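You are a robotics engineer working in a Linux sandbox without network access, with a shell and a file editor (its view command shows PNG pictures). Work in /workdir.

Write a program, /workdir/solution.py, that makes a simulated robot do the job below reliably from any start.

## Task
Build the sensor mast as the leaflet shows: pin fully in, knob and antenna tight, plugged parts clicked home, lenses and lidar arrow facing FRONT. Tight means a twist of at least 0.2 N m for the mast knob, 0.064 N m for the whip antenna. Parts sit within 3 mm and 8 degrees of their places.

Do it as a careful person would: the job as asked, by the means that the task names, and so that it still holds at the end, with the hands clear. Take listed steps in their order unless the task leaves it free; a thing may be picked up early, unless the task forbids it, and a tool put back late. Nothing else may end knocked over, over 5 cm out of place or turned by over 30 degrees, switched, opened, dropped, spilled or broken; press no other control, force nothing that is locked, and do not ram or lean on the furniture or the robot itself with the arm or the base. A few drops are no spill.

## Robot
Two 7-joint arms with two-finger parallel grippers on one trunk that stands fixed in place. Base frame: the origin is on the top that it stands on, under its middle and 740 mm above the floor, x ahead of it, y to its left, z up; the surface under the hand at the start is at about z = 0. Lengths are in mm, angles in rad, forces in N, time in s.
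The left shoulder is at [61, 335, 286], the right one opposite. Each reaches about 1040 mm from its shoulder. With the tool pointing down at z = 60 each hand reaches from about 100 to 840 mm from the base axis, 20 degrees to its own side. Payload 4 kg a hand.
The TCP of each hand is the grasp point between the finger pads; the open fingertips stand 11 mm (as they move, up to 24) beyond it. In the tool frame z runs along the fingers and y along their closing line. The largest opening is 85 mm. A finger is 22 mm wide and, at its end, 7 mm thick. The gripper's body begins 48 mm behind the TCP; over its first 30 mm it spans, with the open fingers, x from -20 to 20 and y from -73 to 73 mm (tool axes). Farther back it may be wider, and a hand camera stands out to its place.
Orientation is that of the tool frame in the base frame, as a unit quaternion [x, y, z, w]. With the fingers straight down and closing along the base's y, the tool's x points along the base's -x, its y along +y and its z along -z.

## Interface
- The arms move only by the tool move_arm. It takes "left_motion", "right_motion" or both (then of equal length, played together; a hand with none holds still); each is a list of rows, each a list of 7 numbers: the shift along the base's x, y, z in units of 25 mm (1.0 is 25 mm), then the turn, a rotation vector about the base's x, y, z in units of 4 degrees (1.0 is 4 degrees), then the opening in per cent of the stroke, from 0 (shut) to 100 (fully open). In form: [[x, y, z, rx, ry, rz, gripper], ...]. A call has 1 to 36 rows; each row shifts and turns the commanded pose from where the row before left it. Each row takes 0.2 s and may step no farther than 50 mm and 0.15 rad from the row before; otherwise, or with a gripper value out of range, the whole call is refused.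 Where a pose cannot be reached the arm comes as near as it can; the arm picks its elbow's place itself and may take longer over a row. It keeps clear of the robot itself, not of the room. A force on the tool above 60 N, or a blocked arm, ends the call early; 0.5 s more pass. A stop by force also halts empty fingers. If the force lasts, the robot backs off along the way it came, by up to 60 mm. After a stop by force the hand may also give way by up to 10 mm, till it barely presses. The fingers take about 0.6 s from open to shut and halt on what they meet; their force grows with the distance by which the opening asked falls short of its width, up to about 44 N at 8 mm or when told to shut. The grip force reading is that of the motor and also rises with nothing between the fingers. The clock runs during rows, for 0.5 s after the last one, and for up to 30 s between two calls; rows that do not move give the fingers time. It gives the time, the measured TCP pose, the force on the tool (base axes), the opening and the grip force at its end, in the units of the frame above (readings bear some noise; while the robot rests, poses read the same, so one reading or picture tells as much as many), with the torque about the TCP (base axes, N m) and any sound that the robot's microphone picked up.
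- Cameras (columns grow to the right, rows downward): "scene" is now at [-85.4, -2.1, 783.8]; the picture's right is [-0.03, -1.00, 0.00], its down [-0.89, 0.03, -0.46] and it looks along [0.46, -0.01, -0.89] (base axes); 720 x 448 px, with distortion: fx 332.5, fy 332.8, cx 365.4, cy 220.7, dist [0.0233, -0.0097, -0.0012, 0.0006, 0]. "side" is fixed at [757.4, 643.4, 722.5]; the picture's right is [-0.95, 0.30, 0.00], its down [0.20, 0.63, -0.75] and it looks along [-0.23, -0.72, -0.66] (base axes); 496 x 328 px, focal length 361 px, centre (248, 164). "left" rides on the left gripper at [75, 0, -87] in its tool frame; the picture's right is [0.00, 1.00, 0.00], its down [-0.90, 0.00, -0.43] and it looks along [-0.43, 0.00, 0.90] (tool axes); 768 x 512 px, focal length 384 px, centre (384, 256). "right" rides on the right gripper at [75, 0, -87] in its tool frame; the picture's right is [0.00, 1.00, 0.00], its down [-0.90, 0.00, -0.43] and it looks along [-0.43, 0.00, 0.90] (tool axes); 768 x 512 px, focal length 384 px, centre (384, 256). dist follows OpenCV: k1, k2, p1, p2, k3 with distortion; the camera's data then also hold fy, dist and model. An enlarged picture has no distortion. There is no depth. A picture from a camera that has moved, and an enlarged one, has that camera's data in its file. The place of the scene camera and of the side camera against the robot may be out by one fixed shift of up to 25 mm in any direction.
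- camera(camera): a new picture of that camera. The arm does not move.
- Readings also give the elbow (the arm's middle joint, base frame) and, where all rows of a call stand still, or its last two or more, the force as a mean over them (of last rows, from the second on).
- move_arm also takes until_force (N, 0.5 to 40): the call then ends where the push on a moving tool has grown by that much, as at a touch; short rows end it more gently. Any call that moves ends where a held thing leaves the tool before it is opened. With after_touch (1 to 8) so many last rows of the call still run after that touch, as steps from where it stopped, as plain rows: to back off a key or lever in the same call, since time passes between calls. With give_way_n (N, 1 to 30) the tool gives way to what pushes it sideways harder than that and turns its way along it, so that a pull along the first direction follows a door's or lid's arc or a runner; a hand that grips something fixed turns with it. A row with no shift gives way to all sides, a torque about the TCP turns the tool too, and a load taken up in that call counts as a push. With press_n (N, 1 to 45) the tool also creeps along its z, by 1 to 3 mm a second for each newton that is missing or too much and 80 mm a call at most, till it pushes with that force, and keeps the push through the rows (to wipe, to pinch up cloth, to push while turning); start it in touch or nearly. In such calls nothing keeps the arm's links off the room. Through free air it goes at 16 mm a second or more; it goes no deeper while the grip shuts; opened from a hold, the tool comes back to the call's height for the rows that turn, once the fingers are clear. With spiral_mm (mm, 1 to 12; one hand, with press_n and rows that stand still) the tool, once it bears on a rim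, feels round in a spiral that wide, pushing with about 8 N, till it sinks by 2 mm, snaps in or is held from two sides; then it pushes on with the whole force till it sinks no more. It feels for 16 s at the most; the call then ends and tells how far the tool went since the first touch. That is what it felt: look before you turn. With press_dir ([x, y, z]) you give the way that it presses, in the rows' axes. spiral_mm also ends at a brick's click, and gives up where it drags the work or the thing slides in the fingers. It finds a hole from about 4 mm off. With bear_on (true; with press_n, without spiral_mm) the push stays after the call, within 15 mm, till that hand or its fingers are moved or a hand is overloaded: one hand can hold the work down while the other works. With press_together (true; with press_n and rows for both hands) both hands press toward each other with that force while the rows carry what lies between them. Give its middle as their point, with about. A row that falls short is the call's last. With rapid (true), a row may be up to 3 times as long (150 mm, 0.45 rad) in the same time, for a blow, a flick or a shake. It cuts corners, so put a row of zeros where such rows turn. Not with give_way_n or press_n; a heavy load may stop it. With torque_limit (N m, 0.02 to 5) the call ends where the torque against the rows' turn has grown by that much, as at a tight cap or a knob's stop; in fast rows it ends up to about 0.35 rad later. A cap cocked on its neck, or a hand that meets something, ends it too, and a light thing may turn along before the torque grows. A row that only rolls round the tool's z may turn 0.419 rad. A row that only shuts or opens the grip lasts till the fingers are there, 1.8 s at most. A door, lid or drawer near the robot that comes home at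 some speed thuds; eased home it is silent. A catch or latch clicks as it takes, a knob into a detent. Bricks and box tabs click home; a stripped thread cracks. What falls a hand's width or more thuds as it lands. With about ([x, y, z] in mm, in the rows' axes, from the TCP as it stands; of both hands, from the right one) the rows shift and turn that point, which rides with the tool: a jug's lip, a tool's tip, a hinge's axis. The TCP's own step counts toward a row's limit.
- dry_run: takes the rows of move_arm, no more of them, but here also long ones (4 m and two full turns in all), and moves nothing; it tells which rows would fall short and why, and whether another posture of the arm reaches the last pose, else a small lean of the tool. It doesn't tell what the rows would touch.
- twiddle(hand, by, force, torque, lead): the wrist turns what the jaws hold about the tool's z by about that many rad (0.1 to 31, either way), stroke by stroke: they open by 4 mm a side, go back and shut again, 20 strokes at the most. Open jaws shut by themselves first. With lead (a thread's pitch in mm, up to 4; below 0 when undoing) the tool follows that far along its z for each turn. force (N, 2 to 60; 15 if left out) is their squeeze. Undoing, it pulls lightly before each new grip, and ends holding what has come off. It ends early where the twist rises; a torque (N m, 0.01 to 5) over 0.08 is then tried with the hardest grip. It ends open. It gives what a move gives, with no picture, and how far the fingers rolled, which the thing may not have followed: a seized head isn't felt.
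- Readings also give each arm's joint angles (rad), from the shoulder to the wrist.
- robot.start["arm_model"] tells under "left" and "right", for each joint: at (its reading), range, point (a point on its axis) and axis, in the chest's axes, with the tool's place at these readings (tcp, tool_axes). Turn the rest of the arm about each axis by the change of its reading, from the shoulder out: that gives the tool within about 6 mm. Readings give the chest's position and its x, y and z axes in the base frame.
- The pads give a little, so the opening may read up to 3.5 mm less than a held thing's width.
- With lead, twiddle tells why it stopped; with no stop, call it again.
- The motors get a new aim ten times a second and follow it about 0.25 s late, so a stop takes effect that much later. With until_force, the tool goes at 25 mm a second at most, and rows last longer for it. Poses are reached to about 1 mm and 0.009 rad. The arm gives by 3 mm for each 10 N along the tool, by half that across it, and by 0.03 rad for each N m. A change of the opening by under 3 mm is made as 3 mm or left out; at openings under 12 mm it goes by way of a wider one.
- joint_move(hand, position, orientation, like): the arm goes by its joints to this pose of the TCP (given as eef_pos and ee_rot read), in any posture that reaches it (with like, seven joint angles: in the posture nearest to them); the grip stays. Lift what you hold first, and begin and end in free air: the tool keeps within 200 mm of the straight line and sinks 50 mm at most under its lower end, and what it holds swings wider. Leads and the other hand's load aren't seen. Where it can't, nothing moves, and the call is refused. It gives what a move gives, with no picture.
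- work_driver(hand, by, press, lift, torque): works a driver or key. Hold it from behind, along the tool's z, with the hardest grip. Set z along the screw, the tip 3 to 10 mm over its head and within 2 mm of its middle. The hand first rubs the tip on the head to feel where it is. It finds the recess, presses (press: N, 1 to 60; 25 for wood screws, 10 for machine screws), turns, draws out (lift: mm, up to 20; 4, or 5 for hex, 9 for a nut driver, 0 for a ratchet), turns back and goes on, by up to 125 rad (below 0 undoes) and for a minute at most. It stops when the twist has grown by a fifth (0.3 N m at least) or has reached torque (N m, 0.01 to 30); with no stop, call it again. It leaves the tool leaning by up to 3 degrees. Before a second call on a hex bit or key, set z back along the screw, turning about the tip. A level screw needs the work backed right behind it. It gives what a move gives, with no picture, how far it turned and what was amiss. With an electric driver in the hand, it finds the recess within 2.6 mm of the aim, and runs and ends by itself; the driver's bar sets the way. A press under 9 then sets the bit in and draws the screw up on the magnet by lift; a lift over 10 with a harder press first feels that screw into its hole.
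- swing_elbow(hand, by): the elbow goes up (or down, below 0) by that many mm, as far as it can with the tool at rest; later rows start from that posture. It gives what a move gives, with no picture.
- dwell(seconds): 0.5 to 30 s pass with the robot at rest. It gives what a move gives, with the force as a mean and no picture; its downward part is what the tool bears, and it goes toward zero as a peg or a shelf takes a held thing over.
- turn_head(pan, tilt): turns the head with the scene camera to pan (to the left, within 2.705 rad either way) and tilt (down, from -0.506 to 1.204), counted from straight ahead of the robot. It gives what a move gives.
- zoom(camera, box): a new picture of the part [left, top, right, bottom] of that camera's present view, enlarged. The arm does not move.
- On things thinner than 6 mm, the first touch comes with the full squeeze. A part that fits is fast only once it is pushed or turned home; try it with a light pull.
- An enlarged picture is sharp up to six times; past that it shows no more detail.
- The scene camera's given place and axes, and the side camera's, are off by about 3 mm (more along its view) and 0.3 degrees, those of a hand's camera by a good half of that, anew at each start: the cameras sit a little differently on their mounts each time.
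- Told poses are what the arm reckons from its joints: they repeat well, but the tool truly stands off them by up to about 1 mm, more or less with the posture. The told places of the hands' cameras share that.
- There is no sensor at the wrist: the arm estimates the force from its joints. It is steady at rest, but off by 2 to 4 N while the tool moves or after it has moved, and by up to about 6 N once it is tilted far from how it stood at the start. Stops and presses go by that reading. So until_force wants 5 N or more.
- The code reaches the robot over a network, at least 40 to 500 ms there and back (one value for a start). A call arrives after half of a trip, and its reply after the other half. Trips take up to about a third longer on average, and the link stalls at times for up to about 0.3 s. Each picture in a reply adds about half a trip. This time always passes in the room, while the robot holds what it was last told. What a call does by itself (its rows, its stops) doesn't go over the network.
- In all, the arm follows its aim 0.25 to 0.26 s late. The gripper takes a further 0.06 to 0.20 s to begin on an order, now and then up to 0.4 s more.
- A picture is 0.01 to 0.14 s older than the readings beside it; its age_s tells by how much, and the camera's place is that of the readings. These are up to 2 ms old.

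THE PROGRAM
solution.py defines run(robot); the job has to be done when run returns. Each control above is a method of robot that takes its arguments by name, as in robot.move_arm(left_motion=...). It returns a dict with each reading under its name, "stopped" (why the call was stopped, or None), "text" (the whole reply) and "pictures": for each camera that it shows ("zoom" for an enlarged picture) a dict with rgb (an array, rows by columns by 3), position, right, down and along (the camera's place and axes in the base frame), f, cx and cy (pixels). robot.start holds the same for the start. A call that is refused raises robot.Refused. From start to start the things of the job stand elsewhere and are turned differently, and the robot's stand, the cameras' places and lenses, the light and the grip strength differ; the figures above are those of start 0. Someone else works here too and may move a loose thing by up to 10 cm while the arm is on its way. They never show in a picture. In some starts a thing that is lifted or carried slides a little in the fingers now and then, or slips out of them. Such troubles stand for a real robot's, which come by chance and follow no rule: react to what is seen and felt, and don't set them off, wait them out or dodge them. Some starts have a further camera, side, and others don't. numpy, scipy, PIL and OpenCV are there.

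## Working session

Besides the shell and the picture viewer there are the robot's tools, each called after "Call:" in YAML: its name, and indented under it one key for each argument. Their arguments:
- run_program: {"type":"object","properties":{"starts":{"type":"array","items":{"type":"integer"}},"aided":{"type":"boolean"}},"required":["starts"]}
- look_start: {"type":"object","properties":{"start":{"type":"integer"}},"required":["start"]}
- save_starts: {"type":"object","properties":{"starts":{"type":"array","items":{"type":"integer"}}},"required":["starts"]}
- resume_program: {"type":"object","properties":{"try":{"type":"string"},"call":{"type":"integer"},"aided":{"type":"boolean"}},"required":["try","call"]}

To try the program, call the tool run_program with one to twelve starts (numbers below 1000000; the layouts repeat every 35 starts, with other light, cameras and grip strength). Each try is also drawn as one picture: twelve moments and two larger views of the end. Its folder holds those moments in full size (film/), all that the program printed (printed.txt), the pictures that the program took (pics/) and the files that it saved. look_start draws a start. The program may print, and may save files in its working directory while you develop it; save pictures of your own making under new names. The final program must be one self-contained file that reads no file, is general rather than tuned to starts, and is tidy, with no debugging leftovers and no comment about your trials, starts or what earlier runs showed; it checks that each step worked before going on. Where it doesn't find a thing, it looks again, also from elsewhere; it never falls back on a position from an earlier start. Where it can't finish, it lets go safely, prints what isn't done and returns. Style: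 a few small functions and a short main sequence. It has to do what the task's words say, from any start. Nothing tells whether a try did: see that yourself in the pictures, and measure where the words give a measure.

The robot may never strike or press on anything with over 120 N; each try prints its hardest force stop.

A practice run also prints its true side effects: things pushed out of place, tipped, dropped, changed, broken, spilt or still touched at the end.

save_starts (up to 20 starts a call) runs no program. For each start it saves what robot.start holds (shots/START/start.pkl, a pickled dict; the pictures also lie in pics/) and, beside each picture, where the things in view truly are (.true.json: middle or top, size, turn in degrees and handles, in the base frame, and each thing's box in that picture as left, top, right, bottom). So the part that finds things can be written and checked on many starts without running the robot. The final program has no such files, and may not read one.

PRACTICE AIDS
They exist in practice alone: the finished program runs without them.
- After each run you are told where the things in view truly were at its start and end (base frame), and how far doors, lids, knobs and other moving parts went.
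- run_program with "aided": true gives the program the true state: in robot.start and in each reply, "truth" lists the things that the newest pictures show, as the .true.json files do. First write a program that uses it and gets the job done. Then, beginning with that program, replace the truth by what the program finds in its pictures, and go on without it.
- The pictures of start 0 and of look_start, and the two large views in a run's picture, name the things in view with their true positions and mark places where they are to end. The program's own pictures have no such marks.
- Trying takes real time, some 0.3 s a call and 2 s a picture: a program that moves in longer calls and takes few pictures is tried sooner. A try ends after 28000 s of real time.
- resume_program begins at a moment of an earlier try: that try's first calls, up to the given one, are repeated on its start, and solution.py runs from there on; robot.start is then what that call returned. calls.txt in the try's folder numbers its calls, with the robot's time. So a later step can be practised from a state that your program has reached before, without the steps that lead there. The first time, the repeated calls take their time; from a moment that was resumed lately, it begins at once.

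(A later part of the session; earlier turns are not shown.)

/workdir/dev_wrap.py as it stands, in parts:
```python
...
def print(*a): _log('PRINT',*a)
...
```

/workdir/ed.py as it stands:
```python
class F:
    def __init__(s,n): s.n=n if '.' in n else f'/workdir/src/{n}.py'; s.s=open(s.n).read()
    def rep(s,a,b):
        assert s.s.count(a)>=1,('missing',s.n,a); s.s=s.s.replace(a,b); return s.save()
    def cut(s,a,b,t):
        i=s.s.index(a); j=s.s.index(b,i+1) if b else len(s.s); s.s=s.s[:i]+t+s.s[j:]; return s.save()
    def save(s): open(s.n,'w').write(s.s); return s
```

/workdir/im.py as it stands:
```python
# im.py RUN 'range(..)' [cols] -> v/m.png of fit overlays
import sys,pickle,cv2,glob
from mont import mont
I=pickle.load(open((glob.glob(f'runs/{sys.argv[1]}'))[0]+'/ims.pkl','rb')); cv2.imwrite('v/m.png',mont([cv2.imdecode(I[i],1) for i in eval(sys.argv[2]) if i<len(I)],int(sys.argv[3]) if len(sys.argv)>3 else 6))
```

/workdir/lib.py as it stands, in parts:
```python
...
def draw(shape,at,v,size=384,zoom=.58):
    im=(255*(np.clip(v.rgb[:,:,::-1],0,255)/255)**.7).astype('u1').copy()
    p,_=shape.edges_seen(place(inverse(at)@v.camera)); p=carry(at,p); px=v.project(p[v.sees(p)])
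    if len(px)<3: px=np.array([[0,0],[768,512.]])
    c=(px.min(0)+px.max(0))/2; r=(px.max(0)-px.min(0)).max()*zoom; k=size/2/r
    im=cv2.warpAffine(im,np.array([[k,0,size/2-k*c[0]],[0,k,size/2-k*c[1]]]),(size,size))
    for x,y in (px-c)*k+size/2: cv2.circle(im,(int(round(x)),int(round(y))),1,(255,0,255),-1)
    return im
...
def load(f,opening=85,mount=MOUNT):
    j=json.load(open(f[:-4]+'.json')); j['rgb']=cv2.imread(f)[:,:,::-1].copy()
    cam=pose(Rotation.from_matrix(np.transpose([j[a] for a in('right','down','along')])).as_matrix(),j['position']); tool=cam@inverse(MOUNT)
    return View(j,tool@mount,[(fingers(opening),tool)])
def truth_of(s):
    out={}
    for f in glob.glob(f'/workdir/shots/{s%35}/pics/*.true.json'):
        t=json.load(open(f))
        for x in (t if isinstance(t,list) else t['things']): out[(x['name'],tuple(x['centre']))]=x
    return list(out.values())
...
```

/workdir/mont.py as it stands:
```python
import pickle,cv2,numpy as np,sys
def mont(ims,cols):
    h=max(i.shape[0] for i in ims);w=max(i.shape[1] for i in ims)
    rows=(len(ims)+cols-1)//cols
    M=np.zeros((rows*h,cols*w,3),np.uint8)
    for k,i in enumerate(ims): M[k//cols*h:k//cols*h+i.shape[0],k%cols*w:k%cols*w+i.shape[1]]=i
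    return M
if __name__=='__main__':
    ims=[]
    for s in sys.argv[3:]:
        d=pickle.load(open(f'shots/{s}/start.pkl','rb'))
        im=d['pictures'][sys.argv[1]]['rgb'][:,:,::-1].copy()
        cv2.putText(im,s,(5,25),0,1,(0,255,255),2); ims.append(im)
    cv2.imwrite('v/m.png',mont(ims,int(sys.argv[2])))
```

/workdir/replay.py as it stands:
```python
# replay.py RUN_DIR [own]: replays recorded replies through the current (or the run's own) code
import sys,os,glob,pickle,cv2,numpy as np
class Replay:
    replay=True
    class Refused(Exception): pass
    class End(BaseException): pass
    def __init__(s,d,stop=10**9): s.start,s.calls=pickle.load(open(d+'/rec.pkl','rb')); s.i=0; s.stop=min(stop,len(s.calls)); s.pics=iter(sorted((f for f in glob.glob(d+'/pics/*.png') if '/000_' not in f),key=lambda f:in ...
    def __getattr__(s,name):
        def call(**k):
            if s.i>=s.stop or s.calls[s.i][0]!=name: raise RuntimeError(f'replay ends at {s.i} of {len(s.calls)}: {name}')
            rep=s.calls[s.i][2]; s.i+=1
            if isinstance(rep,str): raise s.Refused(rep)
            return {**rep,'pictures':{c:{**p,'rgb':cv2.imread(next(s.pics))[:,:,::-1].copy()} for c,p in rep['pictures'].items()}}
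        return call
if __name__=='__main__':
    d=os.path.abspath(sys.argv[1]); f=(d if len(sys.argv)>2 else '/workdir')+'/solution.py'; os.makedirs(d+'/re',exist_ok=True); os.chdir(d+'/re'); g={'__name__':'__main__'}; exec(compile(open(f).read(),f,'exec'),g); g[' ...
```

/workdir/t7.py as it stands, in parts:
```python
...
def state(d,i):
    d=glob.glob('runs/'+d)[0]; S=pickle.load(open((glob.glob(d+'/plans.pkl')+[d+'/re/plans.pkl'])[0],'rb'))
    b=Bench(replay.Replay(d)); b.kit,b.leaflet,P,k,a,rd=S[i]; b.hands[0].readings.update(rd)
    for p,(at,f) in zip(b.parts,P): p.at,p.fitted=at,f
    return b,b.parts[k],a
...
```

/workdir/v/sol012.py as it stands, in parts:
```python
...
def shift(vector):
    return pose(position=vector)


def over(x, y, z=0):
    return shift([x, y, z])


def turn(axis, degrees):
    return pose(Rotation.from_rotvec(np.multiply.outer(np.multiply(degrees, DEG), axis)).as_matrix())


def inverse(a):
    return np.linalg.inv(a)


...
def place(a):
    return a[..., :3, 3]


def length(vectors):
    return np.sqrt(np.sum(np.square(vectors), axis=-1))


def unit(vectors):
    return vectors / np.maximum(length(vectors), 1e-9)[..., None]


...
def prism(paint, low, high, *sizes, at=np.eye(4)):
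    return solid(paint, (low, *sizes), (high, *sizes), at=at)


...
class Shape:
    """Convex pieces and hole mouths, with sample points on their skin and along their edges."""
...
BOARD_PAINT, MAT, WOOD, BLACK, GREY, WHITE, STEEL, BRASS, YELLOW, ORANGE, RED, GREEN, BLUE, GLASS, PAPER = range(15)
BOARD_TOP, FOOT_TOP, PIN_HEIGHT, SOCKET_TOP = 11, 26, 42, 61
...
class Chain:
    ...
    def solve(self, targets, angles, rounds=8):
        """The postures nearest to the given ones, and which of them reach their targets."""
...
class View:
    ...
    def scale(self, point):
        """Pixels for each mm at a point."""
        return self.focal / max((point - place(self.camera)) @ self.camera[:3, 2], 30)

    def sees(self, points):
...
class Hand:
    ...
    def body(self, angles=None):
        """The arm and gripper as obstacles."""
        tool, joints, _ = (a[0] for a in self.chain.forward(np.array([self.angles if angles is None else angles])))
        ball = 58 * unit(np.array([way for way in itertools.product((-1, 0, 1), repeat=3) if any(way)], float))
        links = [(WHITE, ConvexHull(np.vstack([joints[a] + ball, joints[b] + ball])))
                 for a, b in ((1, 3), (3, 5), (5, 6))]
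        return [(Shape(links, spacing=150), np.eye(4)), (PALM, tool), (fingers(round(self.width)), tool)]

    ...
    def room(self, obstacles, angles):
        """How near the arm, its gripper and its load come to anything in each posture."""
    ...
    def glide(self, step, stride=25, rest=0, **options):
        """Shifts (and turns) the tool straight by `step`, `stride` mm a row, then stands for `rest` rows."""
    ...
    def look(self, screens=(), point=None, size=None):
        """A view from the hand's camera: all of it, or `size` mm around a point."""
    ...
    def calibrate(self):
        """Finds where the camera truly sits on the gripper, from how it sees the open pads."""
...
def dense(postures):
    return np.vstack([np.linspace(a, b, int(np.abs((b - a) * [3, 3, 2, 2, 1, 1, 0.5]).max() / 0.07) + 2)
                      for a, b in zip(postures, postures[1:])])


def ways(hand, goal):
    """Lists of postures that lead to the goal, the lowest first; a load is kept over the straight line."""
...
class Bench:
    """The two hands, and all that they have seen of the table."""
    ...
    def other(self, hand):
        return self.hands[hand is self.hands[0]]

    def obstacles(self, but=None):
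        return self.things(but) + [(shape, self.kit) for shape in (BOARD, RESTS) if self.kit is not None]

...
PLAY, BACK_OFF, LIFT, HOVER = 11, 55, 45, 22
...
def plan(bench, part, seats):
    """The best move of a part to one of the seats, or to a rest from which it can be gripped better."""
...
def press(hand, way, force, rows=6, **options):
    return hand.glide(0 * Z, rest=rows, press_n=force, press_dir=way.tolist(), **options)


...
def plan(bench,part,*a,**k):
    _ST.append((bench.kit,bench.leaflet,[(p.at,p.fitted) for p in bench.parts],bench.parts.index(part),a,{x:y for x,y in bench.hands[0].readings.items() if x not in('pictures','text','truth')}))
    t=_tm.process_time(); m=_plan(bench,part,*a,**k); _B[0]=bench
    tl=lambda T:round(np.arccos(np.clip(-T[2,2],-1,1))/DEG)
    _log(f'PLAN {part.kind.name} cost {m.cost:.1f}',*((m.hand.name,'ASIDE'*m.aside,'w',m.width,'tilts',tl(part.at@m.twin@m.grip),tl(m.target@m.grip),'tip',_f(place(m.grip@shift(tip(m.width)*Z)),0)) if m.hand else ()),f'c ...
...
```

```bash
cd /workdir && head -9 runs/014_start5/printed.txt | cut -c1-220
```

```text
off t1027 [421.1  40.5 202. ] [0.9 0.8 0.1] [ 0.06  0.21 -0.16] [0.375 0.371]   deck[481, -14, 111]y135t1 camera[456, 77, 129]y135t1
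touch t1032 [454.5  75.4 171.8] [1.  0.5 1.7] [-0.08  0.06  0.  ] [-0.001 -0.003]  stopped in row 8 (left hand): the force on the tool changed by as much deck[481, -12, 111]y135t1 camera[456, 79, 127]y134t1
8 t1035 [454.5  75.6 171.3] [0.8 2.5 7.4] [-0.15  0.17  0.25] [-0.001 -0.003]   deck[481, -12, 111]y135t2 camera[456, 80, 126]y134t1
12 t1038 [454.7  75.8 170.9] [ 0.4  2.3 11.4] [-0.16  0.21  0.14] [-0.    -0.004]   deck[481, -12, 111]y135t2 camera[456, 80, 126]y134t1
16 t1040 [454.8  76.1 170.5] [ 0.   1.9 15.5] [-0.09  0.15  0.11] [ 0.003 -0.007]   deck[481, -11, 111]y135t2 camera[457, 80, 126]y134t1
20 t1043 [454.8  76.6 170.2] [-0.2  1.9 19.5] [-0.12  0.22  0.09] [ 0.004 -0.009]   deck[481, -11, 111]y135t2 camera[457, 80, 125]y134t1
25 t1046 [454.9  77.3 169.8] [-0.1  1.9 24.2] [-0.11  0.25  0.08] [ 0.006 -0.01 ]   deck[481, -11, 112]y135t2 camera[457, 81, 125]y134t1
32 t1048 [454.4  78.4 168.6] [-0.3  2.3 31. ] [-0.21  0.27  0.05] [ 0.009 -0.016] snap  deck[481, -10, 112]y135t3 camera[457, 82, 123]y134t2
up t1051 [450.   76.  242.3] [ 0.6 -0.2 -0.4] [0.02 0.17 0.1 ] [-0.006 -0.002]   deck[482, -14, 111]y135t0 camera[458, 78, 127]y134t0
```

```bash
cd /workdir
cat > views.py <<'E'
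from lib import *
import replay
def views_of(d,want=lambda i,n:True):
    r=replay.Replay(glob.glob('runs/'+d)[0]); b=Bench(r); V=[]
    for h in b.hands: h.glide(Z); h.calibrate()
    while r.i<len(r.calls):
        n,k,_=r.calls[r.i]
        try: rep=getattr(r,n)()
        except r.Refused: continue
        if n not in('camera','zoom'): b.hands[0].readings.update(rep); continue
        if not want(r.i,n) or k['camera'] not in('left','right'): continue
        h=[h for h in b.hands if h.name==k['camera']][0]; p=list(rep['pictures'].values())[0]
        class Q:
            def camera(s,camera): return {'pictures':{camera:p}}
        h.robot=Q(); V.append((r.i,h.look()))
    T={t['name']:t for t in r.start['truth']}; t=T['mast foot']
    return V,over(*t['centre'][:2])@turn(Z,t['yaw'])
E
cat > t.py <<'E'
from views import *
V,F=views_of('012_start2',lambda i,n:i>170)
out=[]
for c in ((290,-10,11),(-135,-35,11)):
    P=F@over(*c); S=Shape([prism(WOOD,0,10,3)],spacing=1.5)
    vs=sorted([v for i,v in V if v.sees(place(P)[None]).all()],key=lambda v:-v.scale(place(P))*np.sqrt(1-unit(place(v.camera)-place(P))[2]**2))[:6]
    out+=[draw(S,P,v,200,1.5) for v in vs]
cv2.imwrite('v/m.png',mont(out,6))
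E
OMP_NUM_THREADS=1 python3 t.py
```

```text
(no output)
```

View /workdir/v/m.png

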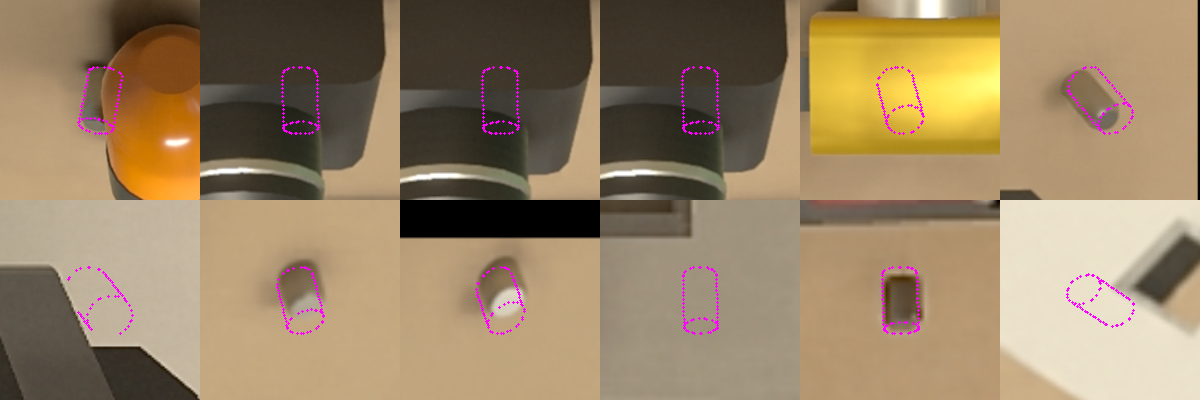

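```bash
cd /workdir && cat > pin.py <<'E'
import sys,pickle,glob,numpy as np
for d in sorted(glob.glob('runs/'+sys.argv[1])):
    st,calls=pickle.load(open(d+'/rec.pkl','rb')); o=[]; last=None; F=None
    for i,(n,k,r) in enumerate(calls,1):
        if isinstance(r,str): continue
        T={t['name']:t for t in r.get('truth') or []}; F=T.get('mast foot',F)
        if 'lock pin' in T and F:
            a=np.radians(F['yaw']); v=np.subtract(T['lock pin']['centre'],F['centre']); y=round(v[0]*np.sin(a)-v[1]*np.cos(a),1)
            if np.hypot(*v[:2])<20 and y!=last: o.append(f'{i}{n[0]}:{y}'); last=y
    print(d[5:],*o)
E
python3 pin.py '012_*'; grep -B12 "seated pin" runs/012_start2/log.txt | cut -c1-170
```

```text
012_start0 63m:8.0 111m:9.0 112t:10.0 138t:11.0 176m:10.0 177m:11.0
012_start1 62m:8.0 107m:9.0 109t:8.0 132t:9.0
012_start13 62m:8.0
012_start2 64m:8.5 111m:9.9 135t:10.6 136t:11.3 170m:10.6 171m:9.9 258m:10.6 283m:11.3 288m:10.6 348m:11.3 354m:10.6 356m:11.3
012_start20 62m:8.0 112t:9.0 192m:10.0 195m:9.0
012_start5 65m:8.5 130m:9.9 132t:11.3 154t:10.6 155t:11.3 181m:10.6 182m:9.9 233m:10.6 234m:9.9 261m:10.6 265m:9.9 314m:10.6 358m:9.9 361m:10.6 363m:11.3 366m:10.6 368z:9.9 389m:10.6 394m:11.3
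  #57 t117 l move_ [-6.8 -1.5 -34.3] {'until_force': 14} p [503.3 172.4 44.8] F [1 -1 1] w 27.6  
  #58 t118 l move_ [0.0 0.0 0.0]  p [503.1 172.4 44.3] F [1 -0 0] w 16.3  {'M': [0.72, -0.7, 0.3]}
  #59 t120 l move_ [0.0 0.0 45.0]  p [503.1 172.3 90.0] F [0 -2 -0] w 16.3  
  #60 t122 l joint   p [567.1 70.7 54.4] F [-0 -2 1] w 16.3  
   fit20 sight_load pin m0.58 n209 d [0.2 0.4 0.2] [1.0 -1.2 0.2] mid [541.5 45.5 36.8] tilt [88]
   fit21 sight_host foot m0.83 n318 d [1.0 2.5 0.6] [-0.0 0.1 0.0] mid [492.3 -2.4 36.8] tilt [0]
  #63 t123 l move_ [-10.1 -8.7 3.4]  p [557.2 62.5 58.1] F [0 -1 -1] w 16.3  
  #64 t127 l move_ [-35.1 -34.9 -0.0] {'until_force': 9} p [523.4 28.2 58.1] F [2 2 -1] w 16.3  
PRINT short -0.1
  #65 t128 l move_ [0.0 0.0 0.0]  p [521.5 26.3 58.1] F [1 -1 -0] w 27.2  {'M': [1.37, -0.13, -0.6]}
  #66 t130 l move_ [8.2 7.5 53.9]  p [530.0 34.3 112.1] F [0 -1 0] w 27.2  
   fit22 sight_host foot m0.85 n384 d [0.1 0.5 0.1] [0.3 0.2 0.0] mid [492.5 -2.1 36.9] tilt [1]
   fit23 check_seated pin m0.75 n1 d [-0.1 0.0 -0.2] [-0.1 0.1 0.0] mid [497.6 3.0 41.7] tilt [90]
PRINT seated pin [-0.1  0.  -0.2 -0.1  0.1  0. ] 0.75
```

```bash
cd /workdir; grep -B8 -A60 "PLAN lidar cost 3.3" runs/012_start0/log.txt | grep -E "fit|PLAN|PRINT|stopped|REF" | cut -c1-170; python3 im.py 012_start0 'range(52,66)' 7
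```

```text
   fit49 sight_host deck m0.80 n308 d [0.1 0.2 -0.6] [-0.0 -0.1 -0.3] mid [481.5 -99.6 109.0] tilt [0]
   fit50 check_seated antenna m0.85 n1 d [0.1 -0.0 2.0] [0.3 0.2 0.1] mid [441.1 -11.8 152.4] tilt [0]
PRINT seated antenna [ 0.1 -0.   2.   0.3  0.2  0.1] 0.85
   fit51 settle lidar m0.67 n695 d [-1.1 0.0 -0.0] [0.0 0.0 9.8] mid [429.4 42.5 35.6] tilt [23]
   fit53 inspect lidar m0.77 n1 d [0.2 -0.9 1.2] [-0.3 -0.3 -0.9] mid [429.4 42.5 35.6] tilt [23]
PLAN lidar cost 3.3 left  w 48 tilts 11 30 tip [-0 1 16] cpu 1.6
   fit55 pick lidar m0.77 n360 d [1.0 -0.2 -0.1] [-0.1 -0.2 -0.8] mid [430.3 42.4 35.5] tilt [23]
PRINT lidar no free way for the left arm
   fit56 settle lidar m0.61 n744 d [-1.3 -0.0 -0.1] [0.0 0.0 9.9] mid [430.0 44.3 35.7] tilt [26]
   fit58 inspect lidar m0.61 n1 d [0.0 2.1 -43.2] [3.3 -4.1 8.9] mid [430.0 44.3 35.7] tilt [26]
PLAN lidar cost 3.8 right  w 48 tilts 16 40 tip [1 2 14] cpu 1.5
   fit60 pick lidar m0.54 n384 d [-1.0 -1.3 0.2] [-0.1 0.1 0.5] mid [429.1 43.0 35.9] tilt [26]
   fit61 sight_load lidar m0.54 n352 d [-0.1 -0.1 0.5] [0.4 -0.1 -0.1] mid [447.8 -100.5 158.8] tilt [1]
   fit62 sight_host deck m0.78 n240 d [-0.7 -0.6 2.1] [-0.3 0.1 -0.3] mid [480.8 -100.1 111.2] tilt [0]
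  #176 t612 r move_ [0.0 -0.0 -14.0] {'until_force': 9} p [459.2 -102.4 151.8] F [1 -1 4] w 48.0 stopped in row 5 (right hand): touch 
  #178 t631 r move_ [-0.2 0.2 -8.3] {'until_force': 9} p [458.2 -102.9 151.7] F [2 -0 2] w 48.0 stopped in row 3 (right hand): touch 
  #180 t650 r move_ [1.4 -1.5 -8.1] {'until_force': 9} p [457.5 -101.5 151.5] F [2 -1 2] w 48.0 stopped in row 3 (right hand): touch 
PRINT short 6.6
```

View /workdir/v/m.png

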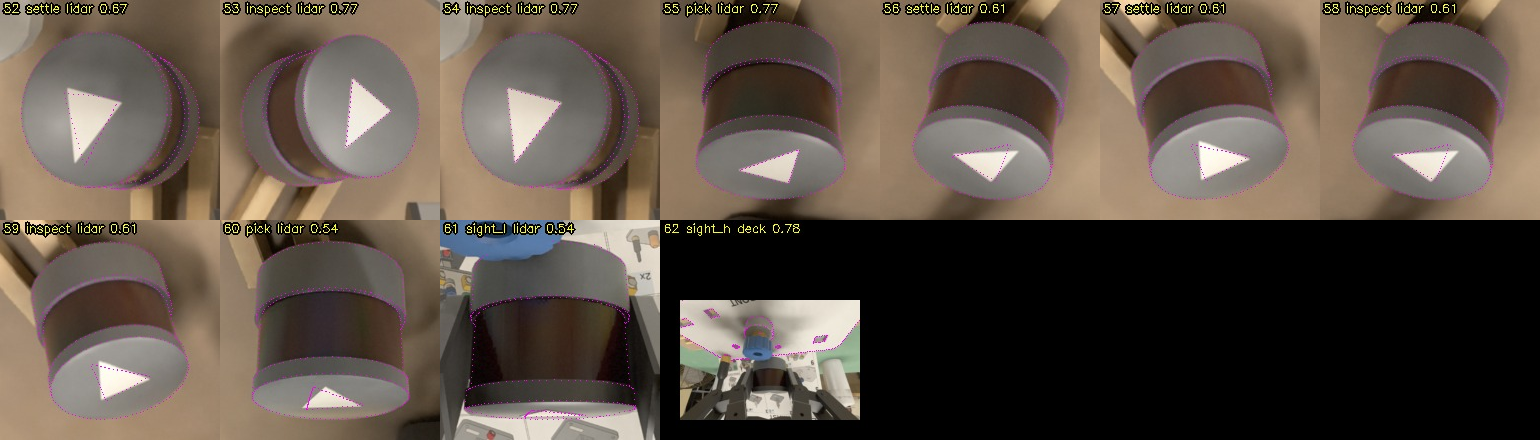

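```bash
cd /workdir && cp v/sol012.py solution.py && OMP_NUM_THREADS=1 python3 replay.py runs/012_start0; python3 - <<'E'
from ed import F
F('f_sight').rep("[up * (np.abs(up) > 0.13)]","[up * (np.repeat([length(up[:2]), abs(up[2])], [2, 1]) > 0.13)]")
F('c_kit').rep("(19.5 * Z - 5.5 * Y, Y, 39)","(19.5 * Z - 6.5 * Y, Y, 39)").rep("(14 * Z, Z, 42)","(13.3 * Z, Z, 41.5)").rep("(11 * Z, Z, 36)","(10.3 * Z, Z, 35.5)").rep("""              + [prism(WOOD, BOARD_TOP, 29, 16,""","""              + [prism(STEEL, BOARD_TOP, 20, 3, at=over(x, y)) for x, y in ((290, -10), (-135, -35))]
              + [prism(WOOD, BOARD_TOP, 29, 16,""")
E
cat > t.py <<'E'
from t7 import *
b,p,a=state('012_start0',5); m=plan(b,p,*a); h=m.hand; print(h.name,m.approach,m.arrival)
T=shift(LIFT*Z)@p.at@m.twin@m.grip; q=h.chain.solve(T[None],m.approach[None])[0][0]; h.readings[h.name+'_joint angles']=q; h.readings[h.name+'_grip_width']=48; h.load,h.held=p,inverse(m.grip)
o=b.other(h); ob=b.obstacles()+o.body(o.rest); print(h.room(ob,np.array([q,m.arrival])))
for w in ways(h,m.arrival):
    D=dense(w); r=h.room(ob,D); i=np.argmin(r); print(len(w),r[i].round(1),round(i/len(D),2),[k for k,x in enumerate(ob) if h.room([x],D[i:i+1])[0]<=r[i]+.01],end=' | ')
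print([x[0].radius.round() for x in ob])
E
OMP_NUM_THREADS=1 python3 t.py; grep -A12 "PLAN lidar cost 3.3" runs/012_start0/log.txt | cut -c1-120
```

```text
left [ 1.18  0.57  0.7   1.99 -0.63  0.59 -1.99] [ 0.42  0.96 -0.42  0.95 -0.15  1.46 -1.2 ]
[9.31 9.09]
3 -10.7 0.18 [11] | 4 -6.6 0.33 [11] | 4 -10.7 0.17 [11] | 5 -6.6 0.32 [11] | 3 -7.7 0.15 [11] | 4 -3.2 0.47 [11] | 4 -7.7 0.14 [11] | 5 -3.2 0.45 [11] | 3 -9.1 0.14 [11] | 4 2.7 0.02 [2] | 4 -9.1 0.12 [11] | 5 2.7 0.01 [2] | 3 -7.6 0.23 [11] | 4 -2.2 0.08 [11] | 4 -7.6 0.18 [11] | 5 -2.2 0.06 [11] | 3 -6.8 0.12 [11] | 4 -6.5 0.08 [11] | 4 -6.8 0.07 [11] | 5 -6.5 0.05 [11] | [np.float64(581.0), np.float64(264.0), np.float64(117.0), np.float64(33.0), np.float64(19.0), np.float64(24.0), np.float64(28.0), np.float64(23.0), np.float64(23.0), np.float64(32.0), np.float64(32.0), np.float64(37.0), np.float64(57.0), np.float64(90.0), np.float64(389.0), np.float64(345.0), np.float64(359.0), np.float64(96.0), np.float64(84.0)]
PLAN lidar cost 3.3 left  w 48 tilts 11 30 tip [-0 1 16] cpu 1.6
  #147 t547 l move_ [0.0 0.0 0.0]  p [385.0 32.4 164.8] F [1 -0 2] w 59.3  {'M': [0.8, -0.42, 2.21]}
  #148 t555 l joint   p [418.1 49.3 105.9] F [-0 -1 2] w 59.3  
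   fit55 pick lidar m0.77 n360 d [1.0 -0.2 -0.1] [-0.1 -0.2 -0.8] mid [430.3 42.4 35.5] tilt [23]
  #150 t557 l move_ [3.6 -1.4 -16.9]  p [420.8 46.8 90.2] F [0 0 2] w 59.3  
  #151 t560 l move_ [5.9 -3.2 -34.3] {'until_force': 14} p [426.9 43.8 55.2] F [-1 0 3] w 59.3  
  #152 t562 l move_ [0.0 0.0 0.0]  p [427.0 43.8 55.6] F [-2 1 6] w 46.8  {'M': [-1.1, 0.43, 3.72]}
  #153 t564 l move_ [0.0 0.0 45.0]  p [426.6 44.5 99.4] F [-2 0 1] w 46.8  
PRINT lidar no free way for the left arm
  #154 t565 l move_ [0.0 0.0 0.0]  p [426.5 44.3 99.9] F [-1 0 2] w 58.1  {'M': [-1.42, 0.37, 1.14]}
  #155 t567 l move_ [-9.5 5.0 53.9]  p [416.9 48.7 153.7] F [1 -0 0] w 58.1  
  #156 t569 l joint   p [386.9 74.2 207.1] F [1 0 1] w 57.6  
  #158 t574 l joint   p [468.7 76.8 207.2] F [0 -0 -0] w 57.6  
```

```bash
cd /workdir && cat > t.py <<'E'
from views import *
import collections
print(collections.Counter(t['name'] for s in range(35) for t in truth_of(s) if t['name'] not in NAMES))
E
python3 t.py; ls runs/003_start6/pics | head -30 | tr '\n' ' '; ls v | tr '\n' ' '
```

```text
Counter({'mast foot': 35, 'mast kit board': 35, 'mast leaflet': 35, 'duster': 14})
000_left.json 000_left.png 000_right.json 000_right.png 000_scene.json 000_scene.png 000_side.json 000_side.png 002_left.json 002_left.png 003_zoom.json 003_zoom.png 004_zoom.json 004_zoom.png 005_zoom.json 005_zoom.png 006_zoom.json 006_zoom.png S.pkl c_antenna.png c_beacon.png c_camera.png c_deck.png c_knob.png c_lamp.png c_lidar.png c_mast.png c_pin.png c_receiver.png close.pkl d_antenna.png d_camera.png d_deck.png d_mast.png d_pin.png good.pkl m.png m1.png p0.txt p1.txt sol012.py 
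```

```bash
cd /workdir && python3 - <<'E'
import cv2,numpy as np
I=[cv2.resize(cv2.imread(f'runs/003_start6/pics/00{i}_zoom.png'),(640,427),interpolation=cv2.INTER_AREA) for i in (3,4,5,6)]
cv2.imwrite('v/m.png',np.vstack([np.hstack(I[:2]),np.hstack(I[2:])]))
E
```

```text
(no output)
```

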